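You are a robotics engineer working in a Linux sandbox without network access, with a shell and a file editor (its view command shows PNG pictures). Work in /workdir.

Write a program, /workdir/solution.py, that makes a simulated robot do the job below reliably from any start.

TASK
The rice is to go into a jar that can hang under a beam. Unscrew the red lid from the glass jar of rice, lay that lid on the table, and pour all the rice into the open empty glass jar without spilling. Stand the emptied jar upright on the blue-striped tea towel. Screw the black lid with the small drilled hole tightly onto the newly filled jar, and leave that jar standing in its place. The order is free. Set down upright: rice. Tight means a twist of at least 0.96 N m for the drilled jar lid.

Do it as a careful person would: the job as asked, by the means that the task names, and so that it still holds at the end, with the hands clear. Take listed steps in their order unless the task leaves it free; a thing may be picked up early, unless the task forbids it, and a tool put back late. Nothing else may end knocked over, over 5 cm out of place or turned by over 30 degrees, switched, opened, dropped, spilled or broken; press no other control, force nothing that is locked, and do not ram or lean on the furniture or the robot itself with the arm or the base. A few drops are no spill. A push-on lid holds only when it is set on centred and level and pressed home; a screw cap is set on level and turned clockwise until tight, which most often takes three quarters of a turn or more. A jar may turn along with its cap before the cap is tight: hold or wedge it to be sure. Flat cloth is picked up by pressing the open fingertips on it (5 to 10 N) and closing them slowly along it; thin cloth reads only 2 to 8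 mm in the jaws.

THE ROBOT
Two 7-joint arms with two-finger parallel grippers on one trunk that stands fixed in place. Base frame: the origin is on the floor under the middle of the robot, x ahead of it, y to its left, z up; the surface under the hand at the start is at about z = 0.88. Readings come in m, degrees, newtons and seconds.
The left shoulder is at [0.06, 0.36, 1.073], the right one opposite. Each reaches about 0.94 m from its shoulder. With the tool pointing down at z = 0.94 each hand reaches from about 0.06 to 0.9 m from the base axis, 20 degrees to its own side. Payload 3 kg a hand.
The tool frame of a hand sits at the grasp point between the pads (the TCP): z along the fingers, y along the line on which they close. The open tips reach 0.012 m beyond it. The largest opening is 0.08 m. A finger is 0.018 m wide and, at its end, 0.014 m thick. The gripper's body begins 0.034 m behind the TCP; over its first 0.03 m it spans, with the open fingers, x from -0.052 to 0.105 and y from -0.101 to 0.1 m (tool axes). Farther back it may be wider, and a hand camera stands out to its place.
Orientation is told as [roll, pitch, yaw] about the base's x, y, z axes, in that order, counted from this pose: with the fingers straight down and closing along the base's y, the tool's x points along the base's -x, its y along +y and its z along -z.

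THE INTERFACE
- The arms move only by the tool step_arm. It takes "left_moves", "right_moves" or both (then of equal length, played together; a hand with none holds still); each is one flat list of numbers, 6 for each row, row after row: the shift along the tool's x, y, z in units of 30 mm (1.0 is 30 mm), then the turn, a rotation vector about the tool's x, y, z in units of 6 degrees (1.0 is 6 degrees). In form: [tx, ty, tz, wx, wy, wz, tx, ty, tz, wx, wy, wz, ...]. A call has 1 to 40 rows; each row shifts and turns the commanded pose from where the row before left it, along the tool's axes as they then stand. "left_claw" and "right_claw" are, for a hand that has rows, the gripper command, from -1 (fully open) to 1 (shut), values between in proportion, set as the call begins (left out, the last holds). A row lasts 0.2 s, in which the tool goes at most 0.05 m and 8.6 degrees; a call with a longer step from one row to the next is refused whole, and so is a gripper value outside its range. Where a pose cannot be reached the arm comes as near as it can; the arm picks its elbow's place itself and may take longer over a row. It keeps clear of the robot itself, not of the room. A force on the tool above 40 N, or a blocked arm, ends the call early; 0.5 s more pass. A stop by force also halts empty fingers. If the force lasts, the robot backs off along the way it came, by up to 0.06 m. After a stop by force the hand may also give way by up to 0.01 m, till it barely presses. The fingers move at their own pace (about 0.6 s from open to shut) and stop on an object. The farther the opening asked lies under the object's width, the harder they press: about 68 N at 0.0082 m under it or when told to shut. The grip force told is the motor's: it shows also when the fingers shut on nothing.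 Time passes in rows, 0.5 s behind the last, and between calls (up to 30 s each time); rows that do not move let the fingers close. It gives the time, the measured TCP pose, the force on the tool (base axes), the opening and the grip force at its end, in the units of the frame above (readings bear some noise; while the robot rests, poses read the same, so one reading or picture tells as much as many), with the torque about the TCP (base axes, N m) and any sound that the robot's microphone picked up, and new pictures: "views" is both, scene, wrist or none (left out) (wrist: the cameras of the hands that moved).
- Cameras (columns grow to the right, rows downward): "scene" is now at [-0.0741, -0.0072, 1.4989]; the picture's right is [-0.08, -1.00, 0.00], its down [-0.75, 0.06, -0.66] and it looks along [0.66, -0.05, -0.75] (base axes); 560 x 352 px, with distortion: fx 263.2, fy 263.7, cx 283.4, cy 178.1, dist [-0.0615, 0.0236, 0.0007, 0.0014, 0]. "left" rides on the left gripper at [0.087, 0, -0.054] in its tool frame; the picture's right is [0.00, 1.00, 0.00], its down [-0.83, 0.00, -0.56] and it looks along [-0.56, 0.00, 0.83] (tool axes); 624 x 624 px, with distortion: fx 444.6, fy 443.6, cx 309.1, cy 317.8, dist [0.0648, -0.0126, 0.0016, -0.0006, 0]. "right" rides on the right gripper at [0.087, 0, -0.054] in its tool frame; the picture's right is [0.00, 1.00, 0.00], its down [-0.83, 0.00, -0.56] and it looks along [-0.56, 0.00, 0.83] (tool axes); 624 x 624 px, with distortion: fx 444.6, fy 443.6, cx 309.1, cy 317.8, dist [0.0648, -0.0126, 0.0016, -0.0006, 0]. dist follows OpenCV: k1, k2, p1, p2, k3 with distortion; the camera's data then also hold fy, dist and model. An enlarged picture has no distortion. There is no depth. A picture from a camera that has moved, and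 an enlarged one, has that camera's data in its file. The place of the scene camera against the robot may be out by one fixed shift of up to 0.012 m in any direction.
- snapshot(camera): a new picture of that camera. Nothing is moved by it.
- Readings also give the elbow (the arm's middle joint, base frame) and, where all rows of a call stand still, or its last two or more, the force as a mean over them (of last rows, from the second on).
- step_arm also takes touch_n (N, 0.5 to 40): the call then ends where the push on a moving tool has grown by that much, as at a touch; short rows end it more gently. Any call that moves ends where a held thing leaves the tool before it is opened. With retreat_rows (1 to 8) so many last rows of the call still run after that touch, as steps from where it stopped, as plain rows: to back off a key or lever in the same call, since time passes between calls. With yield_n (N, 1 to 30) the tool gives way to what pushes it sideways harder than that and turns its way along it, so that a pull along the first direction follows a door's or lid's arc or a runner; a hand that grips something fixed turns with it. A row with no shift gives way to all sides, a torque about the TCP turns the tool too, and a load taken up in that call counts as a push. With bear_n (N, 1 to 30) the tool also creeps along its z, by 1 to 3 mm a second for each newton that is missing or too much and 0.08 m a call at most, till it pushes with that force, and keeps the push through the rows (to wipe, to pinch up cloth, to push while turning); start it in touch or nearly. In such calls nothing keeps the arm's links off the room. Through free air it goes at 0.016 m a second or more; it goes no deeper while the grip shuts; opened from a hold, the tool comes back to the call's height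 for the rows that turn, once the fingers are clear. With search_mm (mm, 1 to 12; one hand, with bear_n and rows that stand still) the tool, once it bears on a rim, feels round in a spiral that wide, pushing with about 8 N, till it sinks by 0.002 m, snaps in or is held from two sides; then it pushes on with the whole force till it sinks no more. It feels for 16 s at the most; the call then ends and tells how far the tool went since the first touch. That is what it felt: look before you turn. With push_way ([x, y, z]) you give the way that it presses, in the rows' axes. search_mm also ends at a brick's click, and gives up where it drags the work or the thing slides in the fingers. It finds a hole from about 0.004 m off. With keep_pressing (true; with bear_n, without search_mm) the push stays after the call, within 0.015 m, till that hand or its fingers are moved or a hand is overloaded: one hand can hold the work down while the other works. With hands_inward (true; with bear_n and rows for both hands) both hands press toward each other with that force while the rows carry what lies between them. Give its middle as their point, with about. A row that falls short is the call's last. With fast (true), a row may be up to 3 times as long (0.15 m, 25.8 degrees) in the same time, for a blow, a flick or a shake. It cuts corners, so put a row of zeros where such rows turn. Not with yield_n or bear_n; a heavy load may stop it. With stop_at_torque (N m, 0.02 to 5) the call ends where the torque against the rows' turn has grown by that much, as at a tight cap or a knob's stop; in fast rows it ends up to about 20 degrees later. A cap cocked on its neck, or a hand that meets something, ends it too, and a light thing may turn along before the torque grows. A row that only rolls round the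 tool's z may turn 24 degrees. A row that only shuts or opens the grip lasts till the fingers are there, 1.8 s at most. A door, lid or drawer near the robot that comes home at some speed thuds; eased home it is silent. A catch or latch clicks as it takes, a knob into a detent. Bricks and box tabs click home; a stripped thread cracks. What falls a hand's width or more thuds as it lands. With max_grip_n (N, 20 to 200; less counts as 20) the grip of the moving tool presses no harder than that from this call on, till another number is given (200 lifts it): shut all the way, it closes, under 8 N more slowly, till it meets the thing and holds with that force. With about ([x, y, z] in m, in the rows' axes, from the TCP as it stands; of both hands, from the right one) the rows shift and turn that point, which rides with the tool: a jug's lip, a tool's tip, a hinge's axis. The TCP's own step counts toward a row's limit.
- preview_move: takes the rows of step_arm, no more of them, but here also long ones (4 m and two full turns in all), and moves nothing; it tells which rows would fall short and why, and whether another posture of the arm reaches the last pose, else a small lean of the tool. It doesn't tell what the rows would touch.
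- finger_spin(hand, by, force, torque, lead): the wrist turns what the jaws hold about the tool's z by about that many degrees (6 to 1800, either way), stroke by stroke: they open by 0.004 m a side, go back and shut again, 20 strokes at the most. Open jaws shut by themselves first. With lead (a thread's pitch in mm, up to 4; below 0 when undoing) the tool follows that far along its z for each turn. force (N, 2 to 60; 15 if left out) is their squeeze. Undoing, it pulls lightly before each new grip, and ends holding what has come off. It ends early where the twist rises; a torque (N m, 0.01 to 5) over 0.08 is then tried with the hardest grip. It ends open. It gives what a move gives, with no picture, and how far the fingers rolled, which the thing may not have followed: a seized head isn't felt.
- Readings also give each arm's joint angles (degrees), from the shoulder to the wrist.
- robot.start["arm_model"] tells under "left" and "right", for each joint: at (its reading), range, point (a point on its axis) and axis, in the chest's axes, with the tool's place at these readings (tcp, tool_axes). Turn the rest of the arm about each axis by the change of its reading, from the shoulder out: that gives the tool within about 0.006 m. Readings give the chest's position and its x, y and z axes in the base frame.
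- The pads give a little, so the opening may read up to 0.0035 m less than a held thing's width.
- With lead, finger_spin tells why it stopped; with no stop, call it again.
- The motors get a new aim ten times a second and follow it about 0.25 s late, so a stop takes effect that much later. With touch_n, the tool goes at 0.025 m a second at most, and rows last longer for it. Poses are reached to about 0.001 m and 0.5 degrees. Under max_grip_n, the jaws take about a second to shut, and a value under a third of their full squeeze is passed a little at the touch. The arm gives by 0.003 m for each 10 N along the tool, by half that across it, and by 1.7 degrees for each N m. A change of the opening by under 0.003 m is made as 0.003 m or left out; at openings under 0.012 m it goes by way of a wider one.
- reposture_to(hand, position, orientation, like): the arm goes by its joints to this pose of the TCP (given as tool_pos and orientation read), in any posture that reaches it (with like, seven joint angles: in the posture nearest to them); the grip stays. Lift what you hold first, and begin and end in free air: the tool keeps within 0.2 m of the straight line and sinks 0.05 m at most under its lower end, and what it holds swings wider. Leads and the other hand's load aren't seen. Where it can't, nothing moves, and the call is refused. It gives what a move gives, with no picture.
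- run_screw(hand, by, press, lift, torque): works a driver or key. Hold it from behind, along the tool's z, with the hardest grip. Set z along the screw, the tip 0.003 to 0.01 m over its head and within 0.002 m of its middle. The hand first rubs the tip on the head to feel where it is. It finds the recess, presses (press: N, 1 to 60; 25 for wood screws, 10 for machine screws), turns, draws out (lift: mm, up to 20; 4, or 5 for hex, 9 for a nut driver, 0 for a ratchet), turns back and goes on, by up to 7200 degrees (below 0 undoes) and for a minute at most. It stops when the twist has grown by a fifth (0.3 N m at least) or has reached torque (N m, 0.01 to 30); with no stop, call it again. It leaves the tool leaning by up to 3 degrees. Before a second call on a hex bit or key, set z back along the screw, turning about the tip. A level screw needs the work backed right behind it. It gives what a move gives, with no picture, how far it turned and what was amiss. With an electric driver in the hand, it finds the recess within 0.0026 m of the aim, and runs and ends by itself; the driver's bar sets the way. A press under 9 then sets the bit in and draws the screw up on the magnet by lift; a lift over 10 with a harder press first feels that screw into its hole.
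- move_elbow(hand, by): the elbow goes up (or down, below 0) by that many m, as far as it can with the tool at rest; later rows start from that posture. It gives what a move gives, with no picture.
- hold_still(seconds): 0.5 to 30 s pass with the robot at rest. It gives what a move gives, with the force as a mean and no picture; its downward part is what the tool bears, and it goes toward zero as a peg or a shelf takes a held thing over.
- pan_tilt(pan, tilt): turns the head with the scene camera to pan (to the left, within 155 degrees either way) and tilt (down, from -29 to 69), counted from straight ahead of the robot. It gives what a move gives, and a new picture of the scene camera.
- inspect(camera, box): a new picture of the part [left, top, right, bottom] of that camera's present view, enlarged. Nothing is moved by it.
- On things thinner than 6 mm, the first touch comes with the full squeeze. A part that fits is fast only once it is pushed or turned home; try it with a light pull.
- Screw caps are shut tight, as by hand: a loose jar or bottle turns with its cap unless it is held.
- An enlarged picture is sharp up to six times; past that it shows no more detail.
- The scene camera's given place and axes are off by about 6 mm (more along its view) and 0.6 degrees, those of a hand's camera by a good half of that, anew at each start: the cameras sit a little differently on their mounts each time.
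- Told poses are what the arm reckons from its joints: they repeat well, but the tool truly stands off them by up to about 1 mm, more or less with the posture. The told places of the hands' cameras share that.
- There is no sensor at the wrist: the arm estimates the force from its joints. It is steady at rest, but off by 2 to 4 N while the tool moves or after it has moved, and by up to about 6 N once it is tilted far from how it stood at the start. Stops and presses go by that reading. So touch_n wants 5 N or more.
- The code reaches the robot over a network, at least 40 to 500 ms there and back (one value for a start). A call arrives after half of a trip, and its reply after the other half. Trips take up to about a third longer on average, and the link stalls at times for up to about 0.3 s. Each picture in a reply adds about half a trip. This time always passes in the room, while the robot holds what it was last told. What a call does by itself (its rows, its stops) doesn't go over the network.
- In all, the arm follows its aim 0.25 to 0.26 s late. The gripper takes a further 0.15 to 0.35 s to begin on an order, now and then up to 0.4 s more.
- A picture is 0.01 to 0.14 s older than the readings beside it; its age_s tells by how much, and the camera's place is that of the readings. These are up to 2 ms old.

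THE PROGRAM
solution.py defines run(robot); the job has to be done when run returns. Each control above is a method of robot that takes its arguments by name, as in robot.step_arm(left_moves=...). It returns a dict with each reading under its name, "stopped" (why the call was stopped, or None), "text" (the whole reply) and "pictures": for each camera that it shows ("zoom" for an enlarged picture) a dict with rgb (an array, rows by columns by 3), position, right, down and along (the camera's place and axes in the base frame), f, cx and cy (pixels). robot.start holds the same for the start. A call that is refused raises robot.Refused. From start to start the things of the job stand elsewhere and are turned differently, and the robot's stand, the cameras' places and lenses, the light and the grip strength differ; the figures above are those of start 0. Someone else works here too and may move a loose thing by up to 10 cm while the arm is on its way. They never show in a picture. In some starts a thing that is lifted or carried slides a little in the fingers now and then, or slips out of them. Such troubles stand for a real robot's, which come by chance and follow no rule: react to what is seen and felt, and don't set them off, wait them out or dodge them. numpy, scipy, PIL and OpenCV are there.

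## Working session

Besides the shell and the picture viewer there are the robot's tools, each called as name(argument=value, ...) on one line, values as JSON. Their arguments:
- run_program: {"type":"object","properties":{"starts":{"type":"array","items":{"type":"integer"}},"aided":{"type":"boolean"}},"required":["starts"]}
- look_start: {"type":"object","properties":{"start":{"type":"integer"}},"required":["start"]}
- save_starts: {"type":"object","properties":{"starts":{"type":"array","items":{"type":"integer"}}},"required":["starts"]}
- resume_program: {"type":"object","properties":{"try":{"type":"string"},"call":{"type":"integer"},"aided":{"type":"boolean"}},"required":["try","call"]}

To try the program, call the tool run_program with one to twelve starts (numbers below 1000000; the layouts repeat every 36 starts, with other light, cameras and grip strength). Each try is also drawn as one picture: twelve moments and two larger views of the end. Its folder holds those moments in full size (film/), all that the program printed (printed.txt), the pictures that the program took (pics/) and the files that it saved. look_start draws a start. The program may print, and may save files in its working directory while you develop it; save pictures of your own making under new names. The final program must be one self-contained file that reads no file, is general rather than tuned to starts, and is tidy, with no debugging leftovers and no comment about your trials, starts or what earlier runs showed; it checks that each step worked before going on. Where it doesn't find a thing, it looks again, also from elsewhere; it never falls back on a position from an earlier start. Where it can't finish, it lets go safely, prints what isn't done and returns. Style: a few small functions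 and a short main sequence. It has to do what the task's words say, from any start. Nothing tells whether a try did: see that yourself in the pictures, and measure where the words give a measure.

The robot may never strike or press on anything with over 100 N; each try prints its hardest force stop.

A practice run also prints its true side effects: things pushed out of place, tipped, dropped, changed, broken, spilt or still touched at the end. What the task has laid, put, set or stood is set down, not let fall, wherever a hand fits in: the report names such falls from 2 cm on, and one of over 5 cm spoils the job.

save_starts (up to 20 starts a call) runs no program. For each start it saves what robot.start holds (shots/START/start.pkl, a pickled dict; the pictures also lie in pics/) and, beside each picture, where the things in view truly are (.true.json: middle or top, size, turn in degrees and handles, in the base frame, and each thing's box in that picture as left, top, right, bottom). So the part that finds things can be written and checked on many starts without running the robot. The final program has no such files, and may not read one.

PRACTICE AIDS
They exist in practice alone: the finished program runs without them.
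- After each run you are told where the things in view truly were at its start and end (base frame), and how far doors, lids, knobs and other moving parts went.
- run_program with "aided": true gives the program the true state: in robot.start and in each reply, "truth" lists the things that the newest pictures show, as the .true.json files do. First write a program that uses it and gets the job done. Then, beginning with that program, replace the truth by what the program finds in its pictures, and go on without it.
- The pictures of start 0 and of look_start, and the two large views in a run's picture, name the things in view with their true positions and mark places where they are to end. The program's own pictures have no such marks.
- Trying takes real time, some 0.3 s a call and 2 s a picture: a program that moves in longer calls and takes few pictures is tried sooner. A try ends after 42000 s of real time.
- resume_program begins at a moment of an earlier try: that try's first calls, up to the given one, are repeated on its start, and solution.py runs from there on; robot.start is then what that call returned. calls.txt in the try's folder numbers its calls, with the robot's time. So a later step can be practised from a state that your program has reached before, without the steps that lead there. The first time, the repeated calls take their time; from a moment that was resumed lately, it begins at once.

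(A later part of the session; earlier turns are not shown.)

```bash
cd /workdir; cat src/1_base.py src/2_kin.py
```

```text
"""Refill the rice into the empty jar, close that jar and stand the emptied one on the towel.

One hand holds a jar from the side while the other looks and works from above.
Poses are 4x4 matrices in the base frame, heights are counted from the table top,
and headings are degrees about the vertical.
"""
import contextlib
import copy
import itertools
import warnings
from collections import namedtuple
from dataclasses import dataclass

import cv2
import numpy as np
from scipy import ndimage
from scipy.spatial.distance import cdist
from scipy.spatial.transform import Rotation

TABLE = 0.88
JAR_RADIUS, JAR_HEIGHT, RIM_RADIUS = 0.036, 0.125, 0.030
LID_RADIUS, LID_HEIGHT, CLOSED_HEIGHT = 0.0335, 0.011, 0.127
HOLD_HEIGHT = 0.062     # where the side hand takes a jar
HOLD_SHORT = 0.004      # its TCP stays this far short of the jar's axis
LOOK_HEIGHT = 0.14      # TCP over a thing while the hand camera measures it
STANDOFF = 0.07         # the side hand comes down this far behind a jar
CARRY_LIFT = 0.04
OVER_JARS = 0.185       # TCP height at which a carried lid clears the jars and the side hand
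LOWEST = 0.014          # TCP height that keeps the fingertips just off the table
TURNS = range(-90, 91, 30)
TILTS = list(range(0, 166, 15))
LAST_LOOK = 5           # so many of those tilts are safe before the rice runs
LID_GRIP = 0.128        # TCP height for twisting a lid on a jar
SEATED = 0.1355         # TCP height under which a carried lid has sunk over the neck
LID_SLIDE = 0.007       # how far a carried lid can slide down in the jaws and still be held
ELBOW_ROOM = 0.13       # between things on the table
EASY_PLACE = (0.42, -0.1)
ATTEMPTS = 5
STROKE = 28             # degrees each way that the two hands leave each other for twisting
SURE = 0.44             # the likeness from which a thing counts as seen
TIGHT = 1.4             # N m, with a reserve over the 0.96 asked
REST = np.radians([-25, -12, 0, 92, 0, 100, -115])      # hand high at its side, camera looking inward
LOOKOUTS = np.radians([[50, -46, 0, 116, 0, 110, 50], [35, -15, 0, 92, 0, 105, 5]])
UP = np.array([0.0, 0.0, 1.0])


class Trouble(Exception):
    """A step did not work."""


@dataclass(eq=False)
class Thing:
    """A jar or lid, told by its round top."""
    name: str
    colour: str                 # "red", "black" or "glass"
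    top: float
    xy: np.ndarray = None       # None while it does not stand on the table
    home: np.ndarray = None     # where a jar has to end, once that may differ from where it stands
    fell: bool = False          # a lid that fell may lie either way up

    @property
    def astray(self):
        return self.home is not None and np.linalg.norm(self.xy - self.home) > 0.015


# ---------------------------------------------------------------- poses

def towards(heading):
    return np.array([np.cos(np.radians(heading)), np.sin(np.radians(heading)), 0.0])


def heading_of(way):
    return np.degrees(np.arctan2(way[1], way[0]))


def make_pose(position, x, z):
    return np.vstack([np.column_stack([x, np.cross(z, x), z, position]), [0, 0, 0, 1]])


def rim_points(xy, height, count):
    return np.array([[*xy, TABLE + height] + RIM_RADIUS * towards(360 * i / count) for i in range(count)])


def from_above(xy, height, heading):
    """Fingers down, with the hand camera on the side of the heading."""
    return make_pose([*xy, TABLE + height], towards(heading), -UP)


def from_side(xy, heading, lift=0.0, back=0.0):
    """Fingers level along the heading, camera on top, round a jar at xy."""
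    way = towards(heading)
    return make_pose([*xy, TABLE + HOLD_HEIGHT + lift] - (HOLD_SHORT + back) * way, UP, way)


def shifted(pose, by):
    moved = pose.copy()
    moved[:3, 3] += by
    return moved


def advanced(pose, by):
    return shifted(pose, by * pose[:3, 2])


def height_of(pose):
    return pose[2, 3] - TABLE


def at_height(pose, height):
    return shifted(pose, (height - height_of(pose)) * UP)


def placed(pose, xy, height, turn):
    """The pose turned about the vertical and brought to another place."""
    spin = Rotation.from_euler("z", turn, degrees=True).as_matrix()
    return make_pose([*xy, TABLE + height], spin @ pose[:3, 0], spin @ pose[:3, 2])


def drawing_back(pose):
    """Poses that take an open hand off a thing: back along the fingers, then up."""
    back = advanced(pose, -STANDOFF)
    return [back, at_height(back, max(height_of(back) + 0.07, 0.22))]


def looking_round(pose):
    """Poses that show the thing under a hand from other sides and from farther back."""
    turned = [placed(pose, pose[:2, 3], height_of(pose), turn) for turn in (60, -60, 0)]
    return [*turned, shifted(pose, 0.12 * pose[:3, 0])]


def pouring(xy, heading, side, tilt):
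    """Side hand rolled so that its jar tips into the jar at xy."""
    way, angle = towards(heading + 90 * side), np.radians(tilt)
    before = np.interp(tilt, [0, 45, 75, 135, 165], [0.075, 0.035, 0.016, 0.014, 0.02])
    over = np.interp(tilt, [0, 45, 75, 105, 135, 165], [CARRY_LIFT, 0.035, 0.018, 0.009, 0.009, 0.022])
    axis = UP * np.cos(angle) + way * np.sin(angle)
    to_lip = (JAR_HEIGHT - HOLD_HEIGHT) * axis + LID_RADIUS * (way * np.cos(angle) - UP * np.sin(angle))
    lip = [*xy, TABLE + JAR_HEIGHT + over] - before * way
    return make_pose(lip - to_lip - HOLD_SHORT * towards(heading), axis, towards(heading))


def tipping(pose, xy, tilts):
    """Pouring poses at these tilts for a hand that has come beside the jar at xy."""
    side = -np.sign(pose[:2, 1] @ (xy - pose[:2, 3]))
    return np.array([pouring(xy, heading_of(pose[:3, 2]), side, tilt) for tilt in tilts])


def spin_between(first, last):
    return Rotation.from_matrix(last[..., :3, :3] @ np.swapaxes(first[..., :3, :3], -1, -2)).as_rotvec()


def blend(first, last, share):
    """The pose, or poses, that share of the way from first to last."""
    poses = first + share * (last - first)
    poses[..., :3, :3] = Rotation.from_rotvec(share * spin_between(first, last)).as_matrix() @ first[..., :3, :3]
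    return poses


def shares(first, last, reach, turn):
    """Even shares of the way from first to last, in steps of at most reach m and turn degrees."""
    length = np.linalg.norm((last - first)[..., :3, 3], axis=-1).max()
    angle = np.degrees(np.linalg.norm(spin_between(first, last), axis=-1).max())
    count = int(max(length / reach, angle / turn)) + 1
    return np.arange(1, count + 1) / count


def unlike(poses, pose):
    """How much some poses differ from one; 1 stands for about 0.07 m or 40 degrees."""
    return np.linalg.norm((poses - pose) * [1, 1, 1, 15], axis=(-2, -1))


def ways(first, last):
    """Legs that rise, cross over and sink to the last pose: straight, round either side, or higher up."""
    across = towards(heading_of((last - first)[:3, 3]) + 90)
    for aside, higher in [(aside, 0) for aside in np.linspace(-0.2, 0.2, 7)] + [(0, 0.05), (0, 0.11)]:
        start, end = (at_height(pose, max(height_of(first), height_of(last)) + higher) for pose in (first, last))
        yield [start, *(shifted(blend(start, end, share), aside * across) for share in (0.3, 0.7)), end, last]


# ---------------------------------------------------------------- arm model

CAMERA = (0.087, 0, -0.054)
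# Balls (x, y, z, radius) in the tool frame that cover the hand, and a jar held in it.
HAND = np.array(
    [(0, y, z, 0.03) for y in (-0.072, -0.025, 0.025, 0.072) for z in (-0.062, -0.092)]
    + [(0, y, z, 0.012) for y in (-0.047, 0.047) for z in (0, -0.02)]
    + [(0, 0, z, 0.046) for z in (-0.15, -0.2, -0.245)]
    + [(-0.027, 0, -0.076, 0.025), (0, -0.055, -0.125, 0.035), (0, 0.06, -0.125, 0.025),
       (0.094, 0, -0.064, 0.021), (0.055, 0, -0.068, 0.015)])
NOTHING = np.zeros((0, 4))
# Ways to hold a thing: the TCP's height while it stands on the table, the balls that cover it,
# and the turns that it may be given on its way.
Grip = namedtuple("Grip", "height balls turns")
BY_SIDE = Grip(HOLD_HEIGHT, np.array([(x, 0, HOLD_SHORT, JAR_RADIUS) for x in (-0.035, 0, 0.035)]), TURNS)
BY_NECK = Grip(0.117, np.array([(0, 0, z, JAR_RADIUS) for z in (0.02, 0.055, 0.09)]), [0])
BY_EDGE = Grip(LOWEST, np.array([(x, 0, 0.003, 0.012) for x in (-0.025, 0.025)]), TURNS)


class Linkage:
    """Kinematics of one arm, for many postures (rows of seven angles, radians) at once."""

    def __init__(self, model, chest):
        self.zero, self.limits = np.radians(model["at"]), np.radians(model["range"]).T
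        self.points = np.add(model["point"], chest)
        self.axes = model["axis"] / np.linalg.norm(model["axis"], axis=1, keepdims=True)
        self.tool = make_pose(np.add(model["tcp"], chest), *np.array(model["tool_axes"])[::2])
        self.blocked = []       # postures in which the arm met something

    def forward(self, postures):
        """The tool poses, and a point and the axis of each joint."""
        frame, points, axes = np.tile(np.eye(4), (len(postures), 1, 1)), [], []
        for point, axis, angle in zip(self.points, self.axes, (postures - self.zero).T):
            points.append(frame[:, :3, :3] @ point + frame[:, :3, 3])
            axes.append(frame[:, :3, :3] @ axis)
            joint = np.tile(np.eye(4), (len(postures), 1, 1))
            joint[:, :3, :3] = Rotation.from_rotvec(np.outer(angle, axis)).as_matrix()
            joint[:, :3, 3] = point - joint[:, :3, :3] @ point
            frame = frame @ joint
        return frame @ self.tool, np.stack(points, 1), np.stack(axes, 1)

    def follow(self, postures, goals, rounds):
        """Go to the goal poses by the least joint motion, as the arm does; and which got there."""
        for _ in range(rounds):
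            poses, points, axes = self.forward(postures)
            miss = np.hstack([(goals - poses)[:, :3, 3], 0.3 * spin_between(poses, goals)])
            rates = np.concatenate([np.cross(axes, poses[:, None, :3, 3] - points), 0.3 * axes], 2)
            damped = rates.transpose(0, 2, 1) @ rates + 1e-4 * np.eye(6)
            change = (rates @ np.linalg.solve(damped, miss[..., None]))[..., 0]
            change /= np.maximum(1, np.abs(change).max(1, keepdims=True) / 0.4)
            postures = np.clip(postures + change, *self.limits)
        return postures, np.abs(miss).max(1) < 0.002

    def spare(self, postures):
        """How far each joint is from its nearer limit."""
        return np.minimum(postures - self.limits[0], self.limits[1] - postures)

    def balls(self, postures, load=NOTHING):
        """Balls (x, y, z, radius) that cover the arm, from the shoulder out, and its load."""
        poses, points, axes = self.forward(postures)
        shoulder, upper, elbow, wrist = (points[:, joint] for joint in (1, 2, 3, 5))
        forearm = axes[:, 4] * np.sum(axes[:, 4] * (elbow - wrist), 1, keepdims=True)
        links = [(shoulder + k * axes[:, 1], 0.07) for k in (-0.065, 0, 0.065)]
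        links += [(shoulder + k * (upper - shoulder), 0.07) for k in (0.25, 0.5, 0.75, 1)]
        links += [(elbow + k * axes[:, 3], 0.068) for k in (-0.05, 0.05)]
        links += [(wrist + k * forearm, 0.065) for k in (0.9, 0.7, 0.5)]
        links += [(wrist + k * forearm - 0.075 * axes[:, 5], 0.055) for k in (0.4, 0.2, 0)]
        links += [(wrist, 0.06)]
        arm = np.stack([np.column_stack([centre, np.full(len(centre), r)]) for centre, r in links], 1)
        hand = np.tile(np.vstack([HAND, load]), (len(postures), 1, 1))
        hand[..., :3] = hand[..., :3] @ poses[:, :3, :3].transpose(0, 2, 1) + poses[:, None, :3, 3]
        return np.concatenate([arm, hand], 1)


class Arm:
    """One arm with its gripper and camera."""

    def __init__(self, robot, hand, readings):
        self.robot, self.hand, self.readings = robot, hand, readings
        self.links = Linkage(readings["arm_model"][hand], readings["chest position"])
        self.camera_error = np.zeros(3)     # along the tool's axes
        self.camera_doubt = 0.008           # how far it may still be off along z
        self.load = self.grip = None        # the thing that it carries, and how

    def read(self, name):
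        return np.array(self.readings[f"{self.hand}_{name}"])

    @property
    def pose(self):
        axes = Rotation.from_euler("xyz", self.read("orientation"), degrees=True).as_matrix()
        return make_pose(self.read("tool_pos"), -axes[:, 0], -axes[:, 2])

    @property
    def posture(self):
        return np.radians(self.read("joint angles"))

    @property
    def holds(self):
        """Whether the jaws are shut on something as wide as a jar or a lid."""
        return 0.055 < self.read("width") < 0.075

    def call(self, control, **arguments):
        """Run a control; return whether it ended at the touch or torque that was asked for."""
        reply = getattr(self.robot, control)(**arguments)
        self.readings.update(reply)
        stop = reply["stopped"] or ("out of reach" if "out of reach" in reply["text"] else "")
        if self.load and (not self.holds or "left the tool" in stop):
            lost, self.load = self.load, None
            lost.fell = lost.top == LID_HEIGHT
            raise Trouble(f"the {lost.name} slipped out of the hand")
        if "blocked" in stop:
            self.links.blocked.append(self.posture)
        if stop and "asked" not in stop:
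            raise Trouble(f"the {self.hand} arm did not get through: {stop}")
        return bool(stop)

    def step(self, rows, **options):
        return any(self.call("step_arm", **{f"{self.hand}_moves": np.ravel(rows[i:i + 40]).tolist()}, **options)
                   for i in range(0, len(rows), 40))

    def move(self, *goals, reach=0.02, turn=5, **options):
        """Go straight from pose to pose, by at most reach m and turn degrees a row."""
        poses = [self.pose]
        for goal in goals:
            poses += [blend(poses[-1], goal, share) for share in shares(poses[-1], goal, reach, turn)]
        changes = np.linalg.inv(poses[:-1]) @ poses[1:]
        turns = Rotation.from_matrix(changes[:, :3, :3]).as_rotvec(degrees=True)
        return self.step(np.hstack([changes[:, :3, 3] / 0.03, turns / 6]), **options)

    def jaws(self, shut):
        if not shut:
            self.load = None
        self.step(np.zeros((5, 6)), **{f"{self.hand}_claw": 1 if shut else -1})
        if shut and not self.holds:
            raise Trouble(f"the {self.hand} hand shut on nothing")

    def seat(self):
        """Feel round with the lid in the jaws till it sinks over the jar's neck."""
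        with contextlib.suppress(Trouble):
            self.step(np.zeros((5, 6)), bear_n=10, search_mm=5)

    def touch_down(self, height):
        """Sink until something stops the hand; a stop well over the expected TCP height has to come twice."""
        last_stop = np.inf
        while self.move(at_height(self.pose, max(height - 0.03, LOWEST)), reach=0.002, touch_n=6):
            stop = height_of(self.pose)
            if stop < height + 0.006 or stop > last_stop - 0.0015:
                return
            last_stop = stop
            self.move(shifted(self.pose, 0.004 * UP))
        if height > LOWEST:
            raise Trouble(f"the {self.hand} hand felt nothing under it")

    def travel(self, goal, room):
        """Go by the joints to a posture, straight or by way of a higher one, whichever is clearest."""
        here, middle = self.posture, (self.posture + goal) / 2
        vias = [middle + np.radians([0, -lean, 0, -lean, 0, 0, 0]) for lean in (0, 12, 25)] + [REST, *LOOKOUTS]
        via = min(vias, key=lambda via: room.risk(np.vstack([np.linspace(here, via, 15), np.linspace(via, goal, 15)])))
        for first, last in ((here, via), (via, goal)):
            for posture in np.linspace(first, last, int(np.abs(last - first).max() / 0.8) + 2)[1:]:
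                poses = self.links.forward(np.linspace(self.posture, posture, 5)[1:])[0]
                angles = Rotation.from_matrix(poses[-1, :3, :3] * [-1, 1, -1]).as_euler("xyz", degrees=True)
                try:
                    self.call("reposture_to", hand=self.hand, position=poses[-1, :3, 3].tolist(),
                              orientation=angles.tolist(), like=np.degrees(posture).tolist())
                except self.robot.Refused:
                    self.move(*poses)

    def picture(self):
        picture = self.robot.snapshot(camera=self.hand)["pictures"][self.hand]
        return {**picture, "rgb": picture["rgb"].astype(np.float32),
                "position": picture["position"] - self.pose[:3, :3] @ self.camera_error}
```

```bash
cd /workdir; cat src/3_vision.py
```

```text
# ---------------------------------------------------------------- vision

# The circles that show on each kind of thing: (radius, depth under its top, weight).
LID_CIRCLES = [(0.0328, 0, 0.75), (0.034, LID_HEIGHT, 0.25)]
JAR_CIRCLES = [(0.0285, 0, 0.3), (0.0308, 0, 0.3), (0.0345, 0.027, 0.3), (0.035, JAR_HEIGHT, 0.1)]


def level_grid(middle, span, step):
    """Points on the table top, up to span from middle."""
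    offsets = np.arange(-round(span / step), round(span / step) + 1) * step
    x, y = np.meshgrid(middle[0] + offsets, middle[1] + offsets, indexing="ij")
    return np.dstack([x, y, np.full_like(x, TABLE)])


def colours_at(picture, points):
    """The picture's colours at a grid of points, and which of the points it shows."""
    rays = points - picture["position"]
    depth = np.maximum(rays @ picture["along"], 1e-3)
    x, y = rays @ picture["right"] / depth, rays @ picture["down"] / depth
    k1, k2, p1, p2, _ = picture.get("dist", np.zeros(5))
    square = np.minimum(x * x + y * y, 3)
    bend = 1 + k1 * square + k2 * square ** 2
    column = picture["cx"] + picture["f"] * (x * bend + 2 * p1 * x * y + p2 * (square + 2 * x * x))
    row = picture["cy"] + picture.get("fy", picture["f"]) * (y * bend + 2 * p2 * x * y + p1 * (square + 2 * y * y))
    rgb = np.asarray(picture["rgb"], np.float32)
    shown = (column > 0) & (row > 0) & (column < rgb.shape[1] - 1) & (row < rgb.shape[0] - 1)
    return cv2.remap(rgb, column.astype(np.float32), row.astype(np.float32), cv2.INTER_LINEAR,
                     borderMode=cv2.BORDER_REPLICATE), shown


def circle_match(picture, grid, radius):
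    """For each grid point, how well the edges round it follow a circle (0 to 1)."""
    step = np.linalg.norm(grid[0, 1] - grid[0, 0])
    colours, shown = colours_at(picture, grid)
    light = cv2.GaussianBlur(np.log(colours + 12), (0, 0), 0.8)
    slope = np.gradient(light, axis=0) + 1j * np.gradient(light, axis=1)
    edges = shown * (slope ** 2).sum(2) / ((np.abs(slope) ** 2).sum(2) + 0.04 ** 2)
    reach = int(radius / step) + 3
    row, column = np.mgrid[-reach:reach + 1, -reach:reach + 1]
    band = np.exp(-0.5 * (np.hypot(row, column) - radius / step) ** 2)
    circle = band / band.sum() * np.exp(2j * np.arctan2(column, row))
    return cv2.filter2D(edges.real, -1, circle.real) + cv2.filter2D(edges.imag, -1, circle.imag)


def outline_match(picture, grid, circles, top):
    return sum(weight * circle_match(picture, grid + (top - depth) * UP, radius) for radius, depth, weight in circles)


def likeness(picture, grid, thing):
    """For each grid point, how much it looks as if the thing stood there."""
    score = outline_match(picture, grid, JAR_CIRCLES if thing.colour == "glass" else LID_CIRCLES, thing.top)
    if thing.fell:
        return score
    colours, _ = colours_at(picture, grid + thing.top * UP)
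    size = int(0.04 / np.linalg.norm(grid[0, 1] - grid[0, 0]))
    red, green, blue = cv2.split(cv2.blur(colours, (size, size)))
    is_red = red > 1.6 * green
    is_black = (red < 1.15 * blue + 6) & (green < 100)
    return score * {"red": is_red, "black": is_black, "glass": ~is_red}[thing.colour]


def peak(grid, score):
    best = np.unravel_index(score.argmax(), score.shape)
    return grid[best][:2], score[best]


def locate(picture, grid, thing, raised=0.0, allowed=True):
    """The best likeness on the grid and its place, with the camera taken to be raised by so much."""
    xy, match = peak(grid, allowed * likeness({**picture, "position": picture["position"] + raised * UP}, grid, thing))
    return match, tuple(xy)


def camera_error(pictures, poses, thing):
    """The camera's offset (tool axes) at which pictures from several poses agree on a thing's place."""
    grid, fits = level_grid(thing.xy, 0.07, 0.0005), []
    terms = np.vstack([np.hstack([np.eye(2), pose[:2, :2]]) for pose in poses])
    for raised in np.arange(-0.02, 0.021, 0.002):
        matches, places = zip(*(locate(picture, grid, thing, raised) for picture in pictures))
        answer = np.linalg.lstsq(terms, np.hstack(places), rcond=None)[0]
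        miss = np.linalg.norm(terms @ answer - np.hstack(places))
        if miss < 0.004 and np.mean(matches) > SURE:
            fits.append((miss - 0.01 * np.mean(matches), *answer[2:], raised))
    if not fits:
        raise Trouble(f"the pictures of the {thing.name} do not agree")
    return np.array(min(fits)[1:])


def slip_of(arm, last, wedged):
    """How a side hand has to shift, and roll if the jar is wedged in its jaws, to make up for the jar's slipping."""
    picture, grid = arm.picture(), level_grid((0, 0), 0.046, 0.001)
    between_pads = np.all(np.abs(grid[..., :2]) < (0.0085, 0.0025), axis=-1)

    def fit(slip):
        frame = from_side((0, 0), 0) @ slip @ np.linalg.inv(arm.pose)
        view = {**picture, **{key: frame[:3, :3] @ picture[key] for key in ("position", "right", "down", "along")}}
        view["position"] += frame[:3, 3]
        return outline_match(view, grid, JAR_CIRCLES[:3], JAR_HEIGHT)[between_pads].max() - 0.25 * unlike(slip, last)

    return max((make_pose([slid, 0, 0], towards(roll), UP) for slid in np.arange(-0.016, 0.047, 0.002)
                for roll in (range(-15, 16, 3) if wedged else [0])), key=fit)


def light_on(picture, middle, height, span):
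    """The brightness, on a log scale, of a small level square."""
    return np.log(colours_at(picture, level_grid(middle, span, 0.0005) + height * UP)[0][..., 1] + 12)


def shows_rice(picture, xy):
    """Whether the bottom of the jar at xy looks grainy."""
    light = light_on(picture, xy, 0.015, 0.02)
    return np.median(np.abs(cv2.GaussianBlur(light, (0, 0), 1) - cv2.GaussianBlur(light, (0, 0), 5))) > 0.03


def shows_grains(picture, arm, xy):
    """Whether specks like grains show in a side hand's jar, on the edge of the bottom that was tipped towards xy."""
    bottom = (arm.pose @ [0.004 - arm.grip.height, 0, HOLD_SHORT, 1])[:3]
    light = light_on(picture, bottom + 0.022 * towards(heading_of(xy - bottom[:2])), bottom[2] - TABLE, 0.014)
    return np.sum(ndimage.grey_opening(light, 5) - ndimage.grey_opening(light, 9) > 0.3) > 20


def is_plain(picture, thing):
    """Whether a thing's top shows in one shade, as a lid's outside does but not its inside or an open jar."""
    on_top = np.linalg.norm(level_grid((0, 0), JAR_RADIUS, 0.0005)[..., :2], axis=-1) < JAR_RADIUS
    dark, light = np.percentile(light_on(picture, thing.xy, thing.top, JAR_RADIUS)[on_top], (2, 60))
    return light - dark < 0.56


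def towel_depth(pictures, grid):
    """For each grid point, how far inside the edge of the blue-striped towel it lies."""
    step = np.linalg.norm(grid[0, 1] - grid[0, 0])
    window = np.ones((int(0.03 / step) | 1,) * 2, np.uint8)
    stripes = np.zeros(grid.shape[:2], np.uint8)
    for picture in pictures:
        colours, shown = colours_at(picture, grid)
        cloth = cv2.morphologyEx(colours, cv2.MORPH_CLOSE, window) + 5
        red, green, blue = cv2.split((colours + 5) / cloth)
        on_white = cloth.max(2) < 1.4 * cloth.min(2)
        stripes |= shown & on_white & (red < 0.6) & (blue > np.maximum(1.3 * red, 1.1 * green)) & (blue > 0.45)
    return inside(hull(largest_part(stripes > 0, cv2.dilate(stripes, window, iterations=2))), step)


def background(picture, grid, sample):
    """The picture above the fingers as two masks: the table's colour at the sample points, and the ground's."""
    light = np.log(cv2.medianBlur(picture["rgb"][:int(0.72 * len(picture["rgb"]))].astype(np.uint8), 9) + 6.0)
    colours, shown = colours_at({**picture, "rgb": light}, grid)
    if not (shown & sample).any():
        return None
    red, green, blue = cv2.split(light - np.median(colours[shown & sample], axis=0))
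    table = (np.hypot(red - green, blue - green) < 0.15) & (np.abs(green) < 0.65)
    ground = (red - green > -0.45) & (red - green < -0.02) & (blue - green < -0.08)
    return {**picture, "rgb": np.dstack([table, ground])}


def votes(masks, points):
    """How many of the masks show each point, how many show table behind it, and how many ground."""
    views = [colours_at(mask, points) for mask in masks]
    behind = sum(shown[..., None] & (kinds > 0.5) for kinds, shown in views)
    return sum(shown for _, shown in views), behind[..., 0], behind[..., 1]


def hull(mask):
    filled = np.zeros(mask.shape, np.uint8)
    if mask.any():
        cv2.fillConvexPoly(filled, cv2.convexHull(cv2.findNonZero(mask.astype(np.uint8))), 1)
    return filled > 0


def largest_part(mask, joined):
    labels, _ = ndimage.label(joined)
    return mask & (labels == np.bincount(labels.ravel(), mask.ravel()).argmax())


def inside(mask, step):
    """How far inside the mask each of its points lies."""
    return ndimage.distance_transform_edt(mask) * step


def distance_to(grid, places):
    return cdist(grid[..., :2].reshape(-1, 2), [*places, (np.inf, np.inf)]).min(1).reshape(grid.shape[:2])


class Table:
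    """What is known of the table: the things of the job, the towel, free places and clutter."""

    MIDDLE, STEP = (0.5, -0.1), 0.01

    def __init__(self, things):
        self.things = things
        self.blind = []     # hand poses from which a thing was not seen
        self.grid = level_grid(self.MIDDLE, 0.7, self.STEP)
        self.towel = self.free = np.zeros(self.grid.shape[:2])
        self.set_clutter(np.where(self.grid[..., 0] > 0.3, 0.27, 0.13))

    def standing(self, but=()):
        return [thing for thing in self.things if thing.xy is not None and thing not in but]

    def distance_to_things(self, grid, but=()):
        return distance_to(grid, [thing.xy for thing in self.standing(but)])

    def guesses(self, pictures, thing):
        """The likeliest places of a thing, by the two pictures that show it best."""
        grid = level_grid(self.MIDDLE, 0.5, 0.00125)
        scores = np.sort([ndimage.maximum_filter(likeness(picture, grid, thing), 9) for picture in pictures], 0)
        score = cv2.blur(scores[-2:].mean(0), (7, 7)) * (self.distance_to_things(grid, [thing]) > 0.06)
        for _ in range(3):
            xy, _ = peak(grid, score)
            yield xy
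            score *= np.linalg.norm(grid[..., :2] - xy, axis=-1) > 0.06

    def see_towel(self, pictures):
        self.towel = towel_depth(pictures, level_grid(self.MIDDLE, 0.7, self.STEP / 4))[::4, ::4]
        if self.towel.max() < 0.07:
            raise Trouble("the towel is not to be seen")

    def see_clutter(self, pictures):
        """Anything may stand as high as it can without hiding table or ground that was seen."""
        near = self.distance_to_things(self.grid)
        masks = [background(picture, self.grid, (near > 0.05) & (near < 0.1)) for picture in pictures]
        masks = [mask for mask in masks if mask]
        shown, bare, _ = votes(masks, self.grid)
        top = (bare > 0.5 * shown) | (near < 0.05)
        self.free = inside(largest_part(top, top), self.STEP)
        hidden = (self.grid[..., 0] > 0.25) & (near > 0.05) & (inside(self.towel == 0, self.STEP) > 0.05)
        heights = np.zeros(hidden.shape)
        for height in np.arange(0, 0.27, self.STEP):
            shown, bare, ground = votes(masks, self.grid + height * UP)
            hidden &= (shown > 0) & (bare + ground == 0)
            heights += self.STEP * hidden
        self.set_clutter(np.maximum(heights, ndimage.maximum_filter(heights * (heights > 0.2), 11)))

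    def set_clutter(self, heights):
        self.heights = heights
        self.space = inside(heights[..., None] <= np.arange(40) * self.STEP, self.STEP)

    def clutter_gap(self, points):
        cells = np.round((points - self.grid[0, 0]) / self.STEP).astype(int)
        return self.space[tuple(np.moveaxis(np.clip(cells, 0, np.array(self.space.shape) - 1), -1, 0))]

    def free_spots(self, near, count, but=()):
        """Places clear of the things and their homes, well apart, the nearest to a point first."""
        homes = [thing.home for thing in self.things if thing.home is not None]
        apart = np.minimum(self.distance_to_things(self.grid, but), distance_to(self.grid, homes))
        places, chosen = self.grid[(self.free > 0.07) & (apart > ELBOW_ROOM)][:, :2], []
        for place in places[np.argsort(np.linalg.norm(places - near, axis=1))]:
            if len(chosen) < count and all(np.linalg.norm(place - other) > 0.06 for other in chosen):
                chosen.append(place)
        return chosen

    def on_towel(self, xy):
        return self.towel[tuple(np.round((xy - self.grid[0, 0, :2]) / self.STEP).astype(int))] > JAR_RADIUS

    def towel_spots(self):
        """Places well inside the towel, from its middle towards the robot."""
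        inner = self.grid[self.towel >= 0.8 * self.towel.max()][:, :2]
        return np.linspace(inner.mean(0), min(inner, key=np.linalg.norm), 3)
```

```bash
cd /workdir; cat src/4_plan.py
```

```text
# ---------------------------------------------------------------- planning

FOREARM, GRIPPER = 9, 16    # the first ball beyond the elbow, and the first beyond the wrist
MAST = np.array([(-0.15, 0, z, 0.1) for z in np.arange(1.0, 1.6, 0.1)])
ARM_BASES = np.array([(0.06, y, z, 0.095) for y in (-0.36, 0.36) for z in (0.87, 0.97, 1.07)])
ARM_MARGINS = np.r_[[0.025] * GRIPPER, [0] * len(HAND)]    # the robot keeps these to itself
TWISTING = [(0.002, STROKE), (0.002, -STROKE), (0.04, -STROKE)]


class Room:
    """All that one arm has to keep clear of: the table, what stands on it, and the other arm's balls."""

    def __init__(self, links, table, other, but=()):
        self.links, self.table, self.things = links, table, table.standing(but)
        self.robot = np.vstack([MAST, ARM_BASES, *(other + np.outer(ARM_MARGINS, [0, 0, 0, 1]))])

    def without(self, thing):
        room = copy.copy(self)
        room.things = [other for other in self.things if other is not thing]
        return room

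    def gaps(self, postures, load=NOTHING):
        """The free space round each ball of the forearm, the hand and its load."""
        balls = self.links.balls(postures, load)[:, FOREARM:]
        centres = balls[..., :3]
        gaps = centres[..., 2] - TABLE - 0.008
        gaps[:, GRIPPER - FOREARM:] += 0.02     # the fingers and their load go down to the table
        gaps = np.minimum(gaps, self.table.clutter_gap(centres))
        for thing in self.things:
            beside = np.linalg.norm(centres[..., :2] - thing.xy, axis=-1) - JAR_RADIUS
            gaps = np.minimum(gaps, np.maximum(beside, centres[..., 2] - TABLE - thing.top) - 0.005)
        apart = cdist(centres.reshape(-1, 3), self.robot[:, :3]) - self.robot[:, 3]
        gaps = np.minimum(gaps, apart.min(1).reshape(gaps.shape)) - balls[..., 3]
        for blocked in self.links.blocked:
            gaps[:, 0] = np.minimum(gaps[:, 0], 0.1 * (np.linalg.norm(postures - blocked, axis=1) - 0.25))
        return gaps

    def risk(self, postures):
        """How near things and how long a way through these postures is."""
        if self.links.spare(postures).min() < 0:
            return np.inf
        length = np.linalg.norm(np.diff(postures, axis=0), axis=1).sum()
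        return np.exp(-self.gaps(postures).min(0) / 0.02).sum() + 0.1 * length


@dataclass
class Plan:
    """Legs of tool poses for one arm, with the posture at the end of each."""
    legs: list
    postures: list
    cost: float = 0.0
    reserve: float = 0.0    # a plan made in advance keeps this much more clear


def begin(room, poses):
    """Plans that start at one of these poses, in the various postures that reach it."""
    if not poses:
        return []
    seeds = np.radians([(a, b, 0, 110, c, 110, d) for a, b in ((-40, 30), (20, -20), (20, 30), (80, 0))
                        for c in (-90, 0, 90) for d in (-140, 40)])
    goals = np.repeat(poses, len(seeds), axis=0)
    postures, reached = room.links.follow(np.tile(seeds, (len(poses), 1)), goals, 25)
    clear = reached & (room.gaps(postures).min(1) > 0.002) & (room.links.spare(postures).min(1) > 0.06)
    return [Plan([[goal]], [posture], reserve=0.002) for goal, posture in zip(goals[clear], postures[clear])]


def extend(plans, choices, room, load=NOTHING, keep=60):
    """Add each leg of choices(last pose) to each plan; return those that are clear, the best first."""
    tries = [(plan, leg) for plan in plans for leg in choices(plan.legs[-1][-1])]
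    if not tries:
        return []
    keys = np.array([[plan.legs[-1][-1], *leg] for plan, leg in tries])
    postures, costs = np.array([plan.postures[-1] for plan, _ in tries]), np.array([plan.cost for plan, _ in tries])
    live, gaps, spare = np.arange(len(tries)), room.gaps(postures, load), room.links.spare(postures)
    least_gaps = np.minimum(gaps - 0.001, plans[0].reserve)     # what starts too near may come no nearer
    least_spare = np.minimum(spare - 0.01, 0.05)
    for first, last in zip(keys.swapaxes(0, 1), keys.swapaxes(0, 1)[1:]):
        for share in shares(first, last, 0.035, 10):
            moved, reached = room.links.follow(postures[live], blend(first[live], last[live], share), 3)
            costs[live] += 0.5 * np.linalg.norm(moved - postures[live], axis=1)
            postures[live] = moved
            gaps[live] = np.minimum(gaps[live], room.gaps(moved, load))
            spare[live] = np.minimum(spare[live], room.links.spare(moved))
            live = live[reached & (gaps > least_gaps)[live].all(1) & (spare > least_spare)[live].all(1)]
            if not len(live):
                return []
    costs += np.exp(-gaps / 0.02).sum(1) + 4 * np.exp(-spare / 0.15).sum(1)
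    per_metre = [10, 10, 150 if len(load) else 10]      # a load is carried as low as it can be
    costs += np.linalg.norm(per_metre * np.diff(keys[..., :3, 3], axis=1), axis=-1).sum(1)
    costs += sum(20 * (unlike(keys, pose).min(1) < 1) for pose in room.table.blind)
    distinct = {}
    for i in live[np.argsort(costs[live])]:
        plan, leg = tries[i]
        longer = Plan(plan.legs + [leg], plan.postures + [postures[i]], costs[i], plan.reserve)
        distinct.setdefault(tuple(np.round(postures[i] / 0.3)), longer)
    return list(distinct.values())[:keep]


def plan_grasp(room, xy):
    """Plans for taking a jar from the side: come down behind it, then forward."""
    def approach(pose):
        heading = heading_of(pose[:3, 2])
        return [[from_side(xy, heading, back=STANDOFF), from_side(xy, heading)]]

    poses = [from_side(xy, heading, 0.16, STANDOFF) for heading in range(0, 360, 15)]
    return extend(begin(room, poses), approach, room)


def plan_reach(room, thing, stops=((LOOK_HEIGHT, 0),), headings=range(0, 360, 30)):
    """Plans for looking at a thing from above and going on through stops (height over it, turn)."""
    plans = begin(room, [from_above(thing.xy, thing.top + LOOK_HEIGHT, heading) for heading in headings])
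    return extend(plans, lambda pose: [[placed(pose, thing.xy, thing.top + up, turn) for up, turn in stops]], room)


def plan_looking_round(room, thing):
    return extend(plan_reach(room, thing), lambda pose: [looking_round(pose)], room)


def plan_pick(room, thing, grip):
    return plan_reach(room, thing, [(grip.height - thing.top, 0)])


def plan_set_down(plans, room, spots, grip):
    """Add two legs: carry the load over one of the spots, and set it down and draw back."""
    def carry(pose):
        return [way for spot in spots for turn in grip.turns
                for way in ways(pose, placed(pose, spot, grip.height + CARRY_LIFT, turn))]

    def leave(pose):
        down = at_height(pose, grip.height)
        return [[down, *drawing_back(down)]]

    return extend(extend(plans[:30], carry, room, grip.balls, keep=200), leave, room)


def plan_shift(room, thing, grip, spots):
    return plan_set_down(plan_pick(room, thing, grip), room, spots, grip)


def plan_pour(plans, room, xy):
    """Add two legs: carry the held jar beside the one at xy, and tip it over that one and back."""
    def carry(pose):
        return [way for turn in TURNS for side in (-1, 1)
                for way in ways(pose, pouring(xy, heading_of(pose[:3, 2]) + turn, side, 0))]

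    def tip(pose):
        return [tipping(pose, xy, TILTS + TILTS[-2::-1])]

    return extend(extend(plans, carry, room, BY_SIDE.balls, keep=300), tip, room)


def plan_cap(plans, room, jar):
    """Add two legs: carry the held lid to where the hand camera measures a jar, and sink onto that."""
    def carry(pose):
        return [way for turn in TURNS for way in ways(pose, placed(pose, jar.xy, jar.top + LOOK_HEIGHT, turn))]

    return extend(extend(plans[:30], carry, room, BY_EDGE.balls), lambda pose: [[at_height(pose, LID_GRIP)]], room)


def plan_fetch(room, lid, jar):
    return plan_cap(plan_pick(room, lid, BY_EDGE), room.without(jar), jar)


def plan_offer(room, xy):
    """Plans that start with the hand level over xy, and draw it back."""
    poses = [from_side(xy, heading, 0.12) @ make_pose([0, 0, 0], towards(roll), UP)
             for heading in range(0, 360, 45) for roll in (-45, 45)]
    return extend(begin(room, poses), lambda pose: [[advanced(pose, -STANDOFF)]], room)


def plan_take(room, offer):
    """Plans for taking a lid by its far face from a hand at the offer pose."""
    poses = [offer @ make_pose([0, 0, 2 * LOWEST - LID_HEIGHT + STANDOFF], towards(turn), -UP) for turn in (-90, 90)]
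    return extend(begin(room, poses), lambda pose: [[advanced(pose, STANDOFF)]], room)


def plan_watch(room, thing, blockers):
    """Plans that start where the hand camera sees most of a thing's top past the blocking balls."""
    edge = rim_points(thing.xy, thing.top, 12)

    def shown(pose):
        sight = np.linspace(edge, np.tile((pose @ [*CAMERA, 1])[:3], (len(edge), 1)), 20)
        return np.all(np.linalg.norm(sight[:, :, None] - blockers[:, :3], axis=-1) > blockers[:, 3], axis=(0, 2)).mean()

    poses = [from_above(thing.xy + out * towards(heading)[:2], thing.top + height, heading)
             for heading in range(0, 360, 20)
             for height, out in ((0.15, 0.06), (0.15, 0.14), (0.25, 0.1), (0.25, 0.22), (0.25, 0.33))]
    plans = begin(room, poses)
    for plan in plans:
        plan.cost = 20 * (1 - shown(plan.legs[0][0])) + 4 * np.linalg.norm(plan.legs[0][0][:3, 3] - edge.mean(0))
    return extend([plan for plan in plans if plan.cost < 9], lambda pose: [[pose]], room)
```

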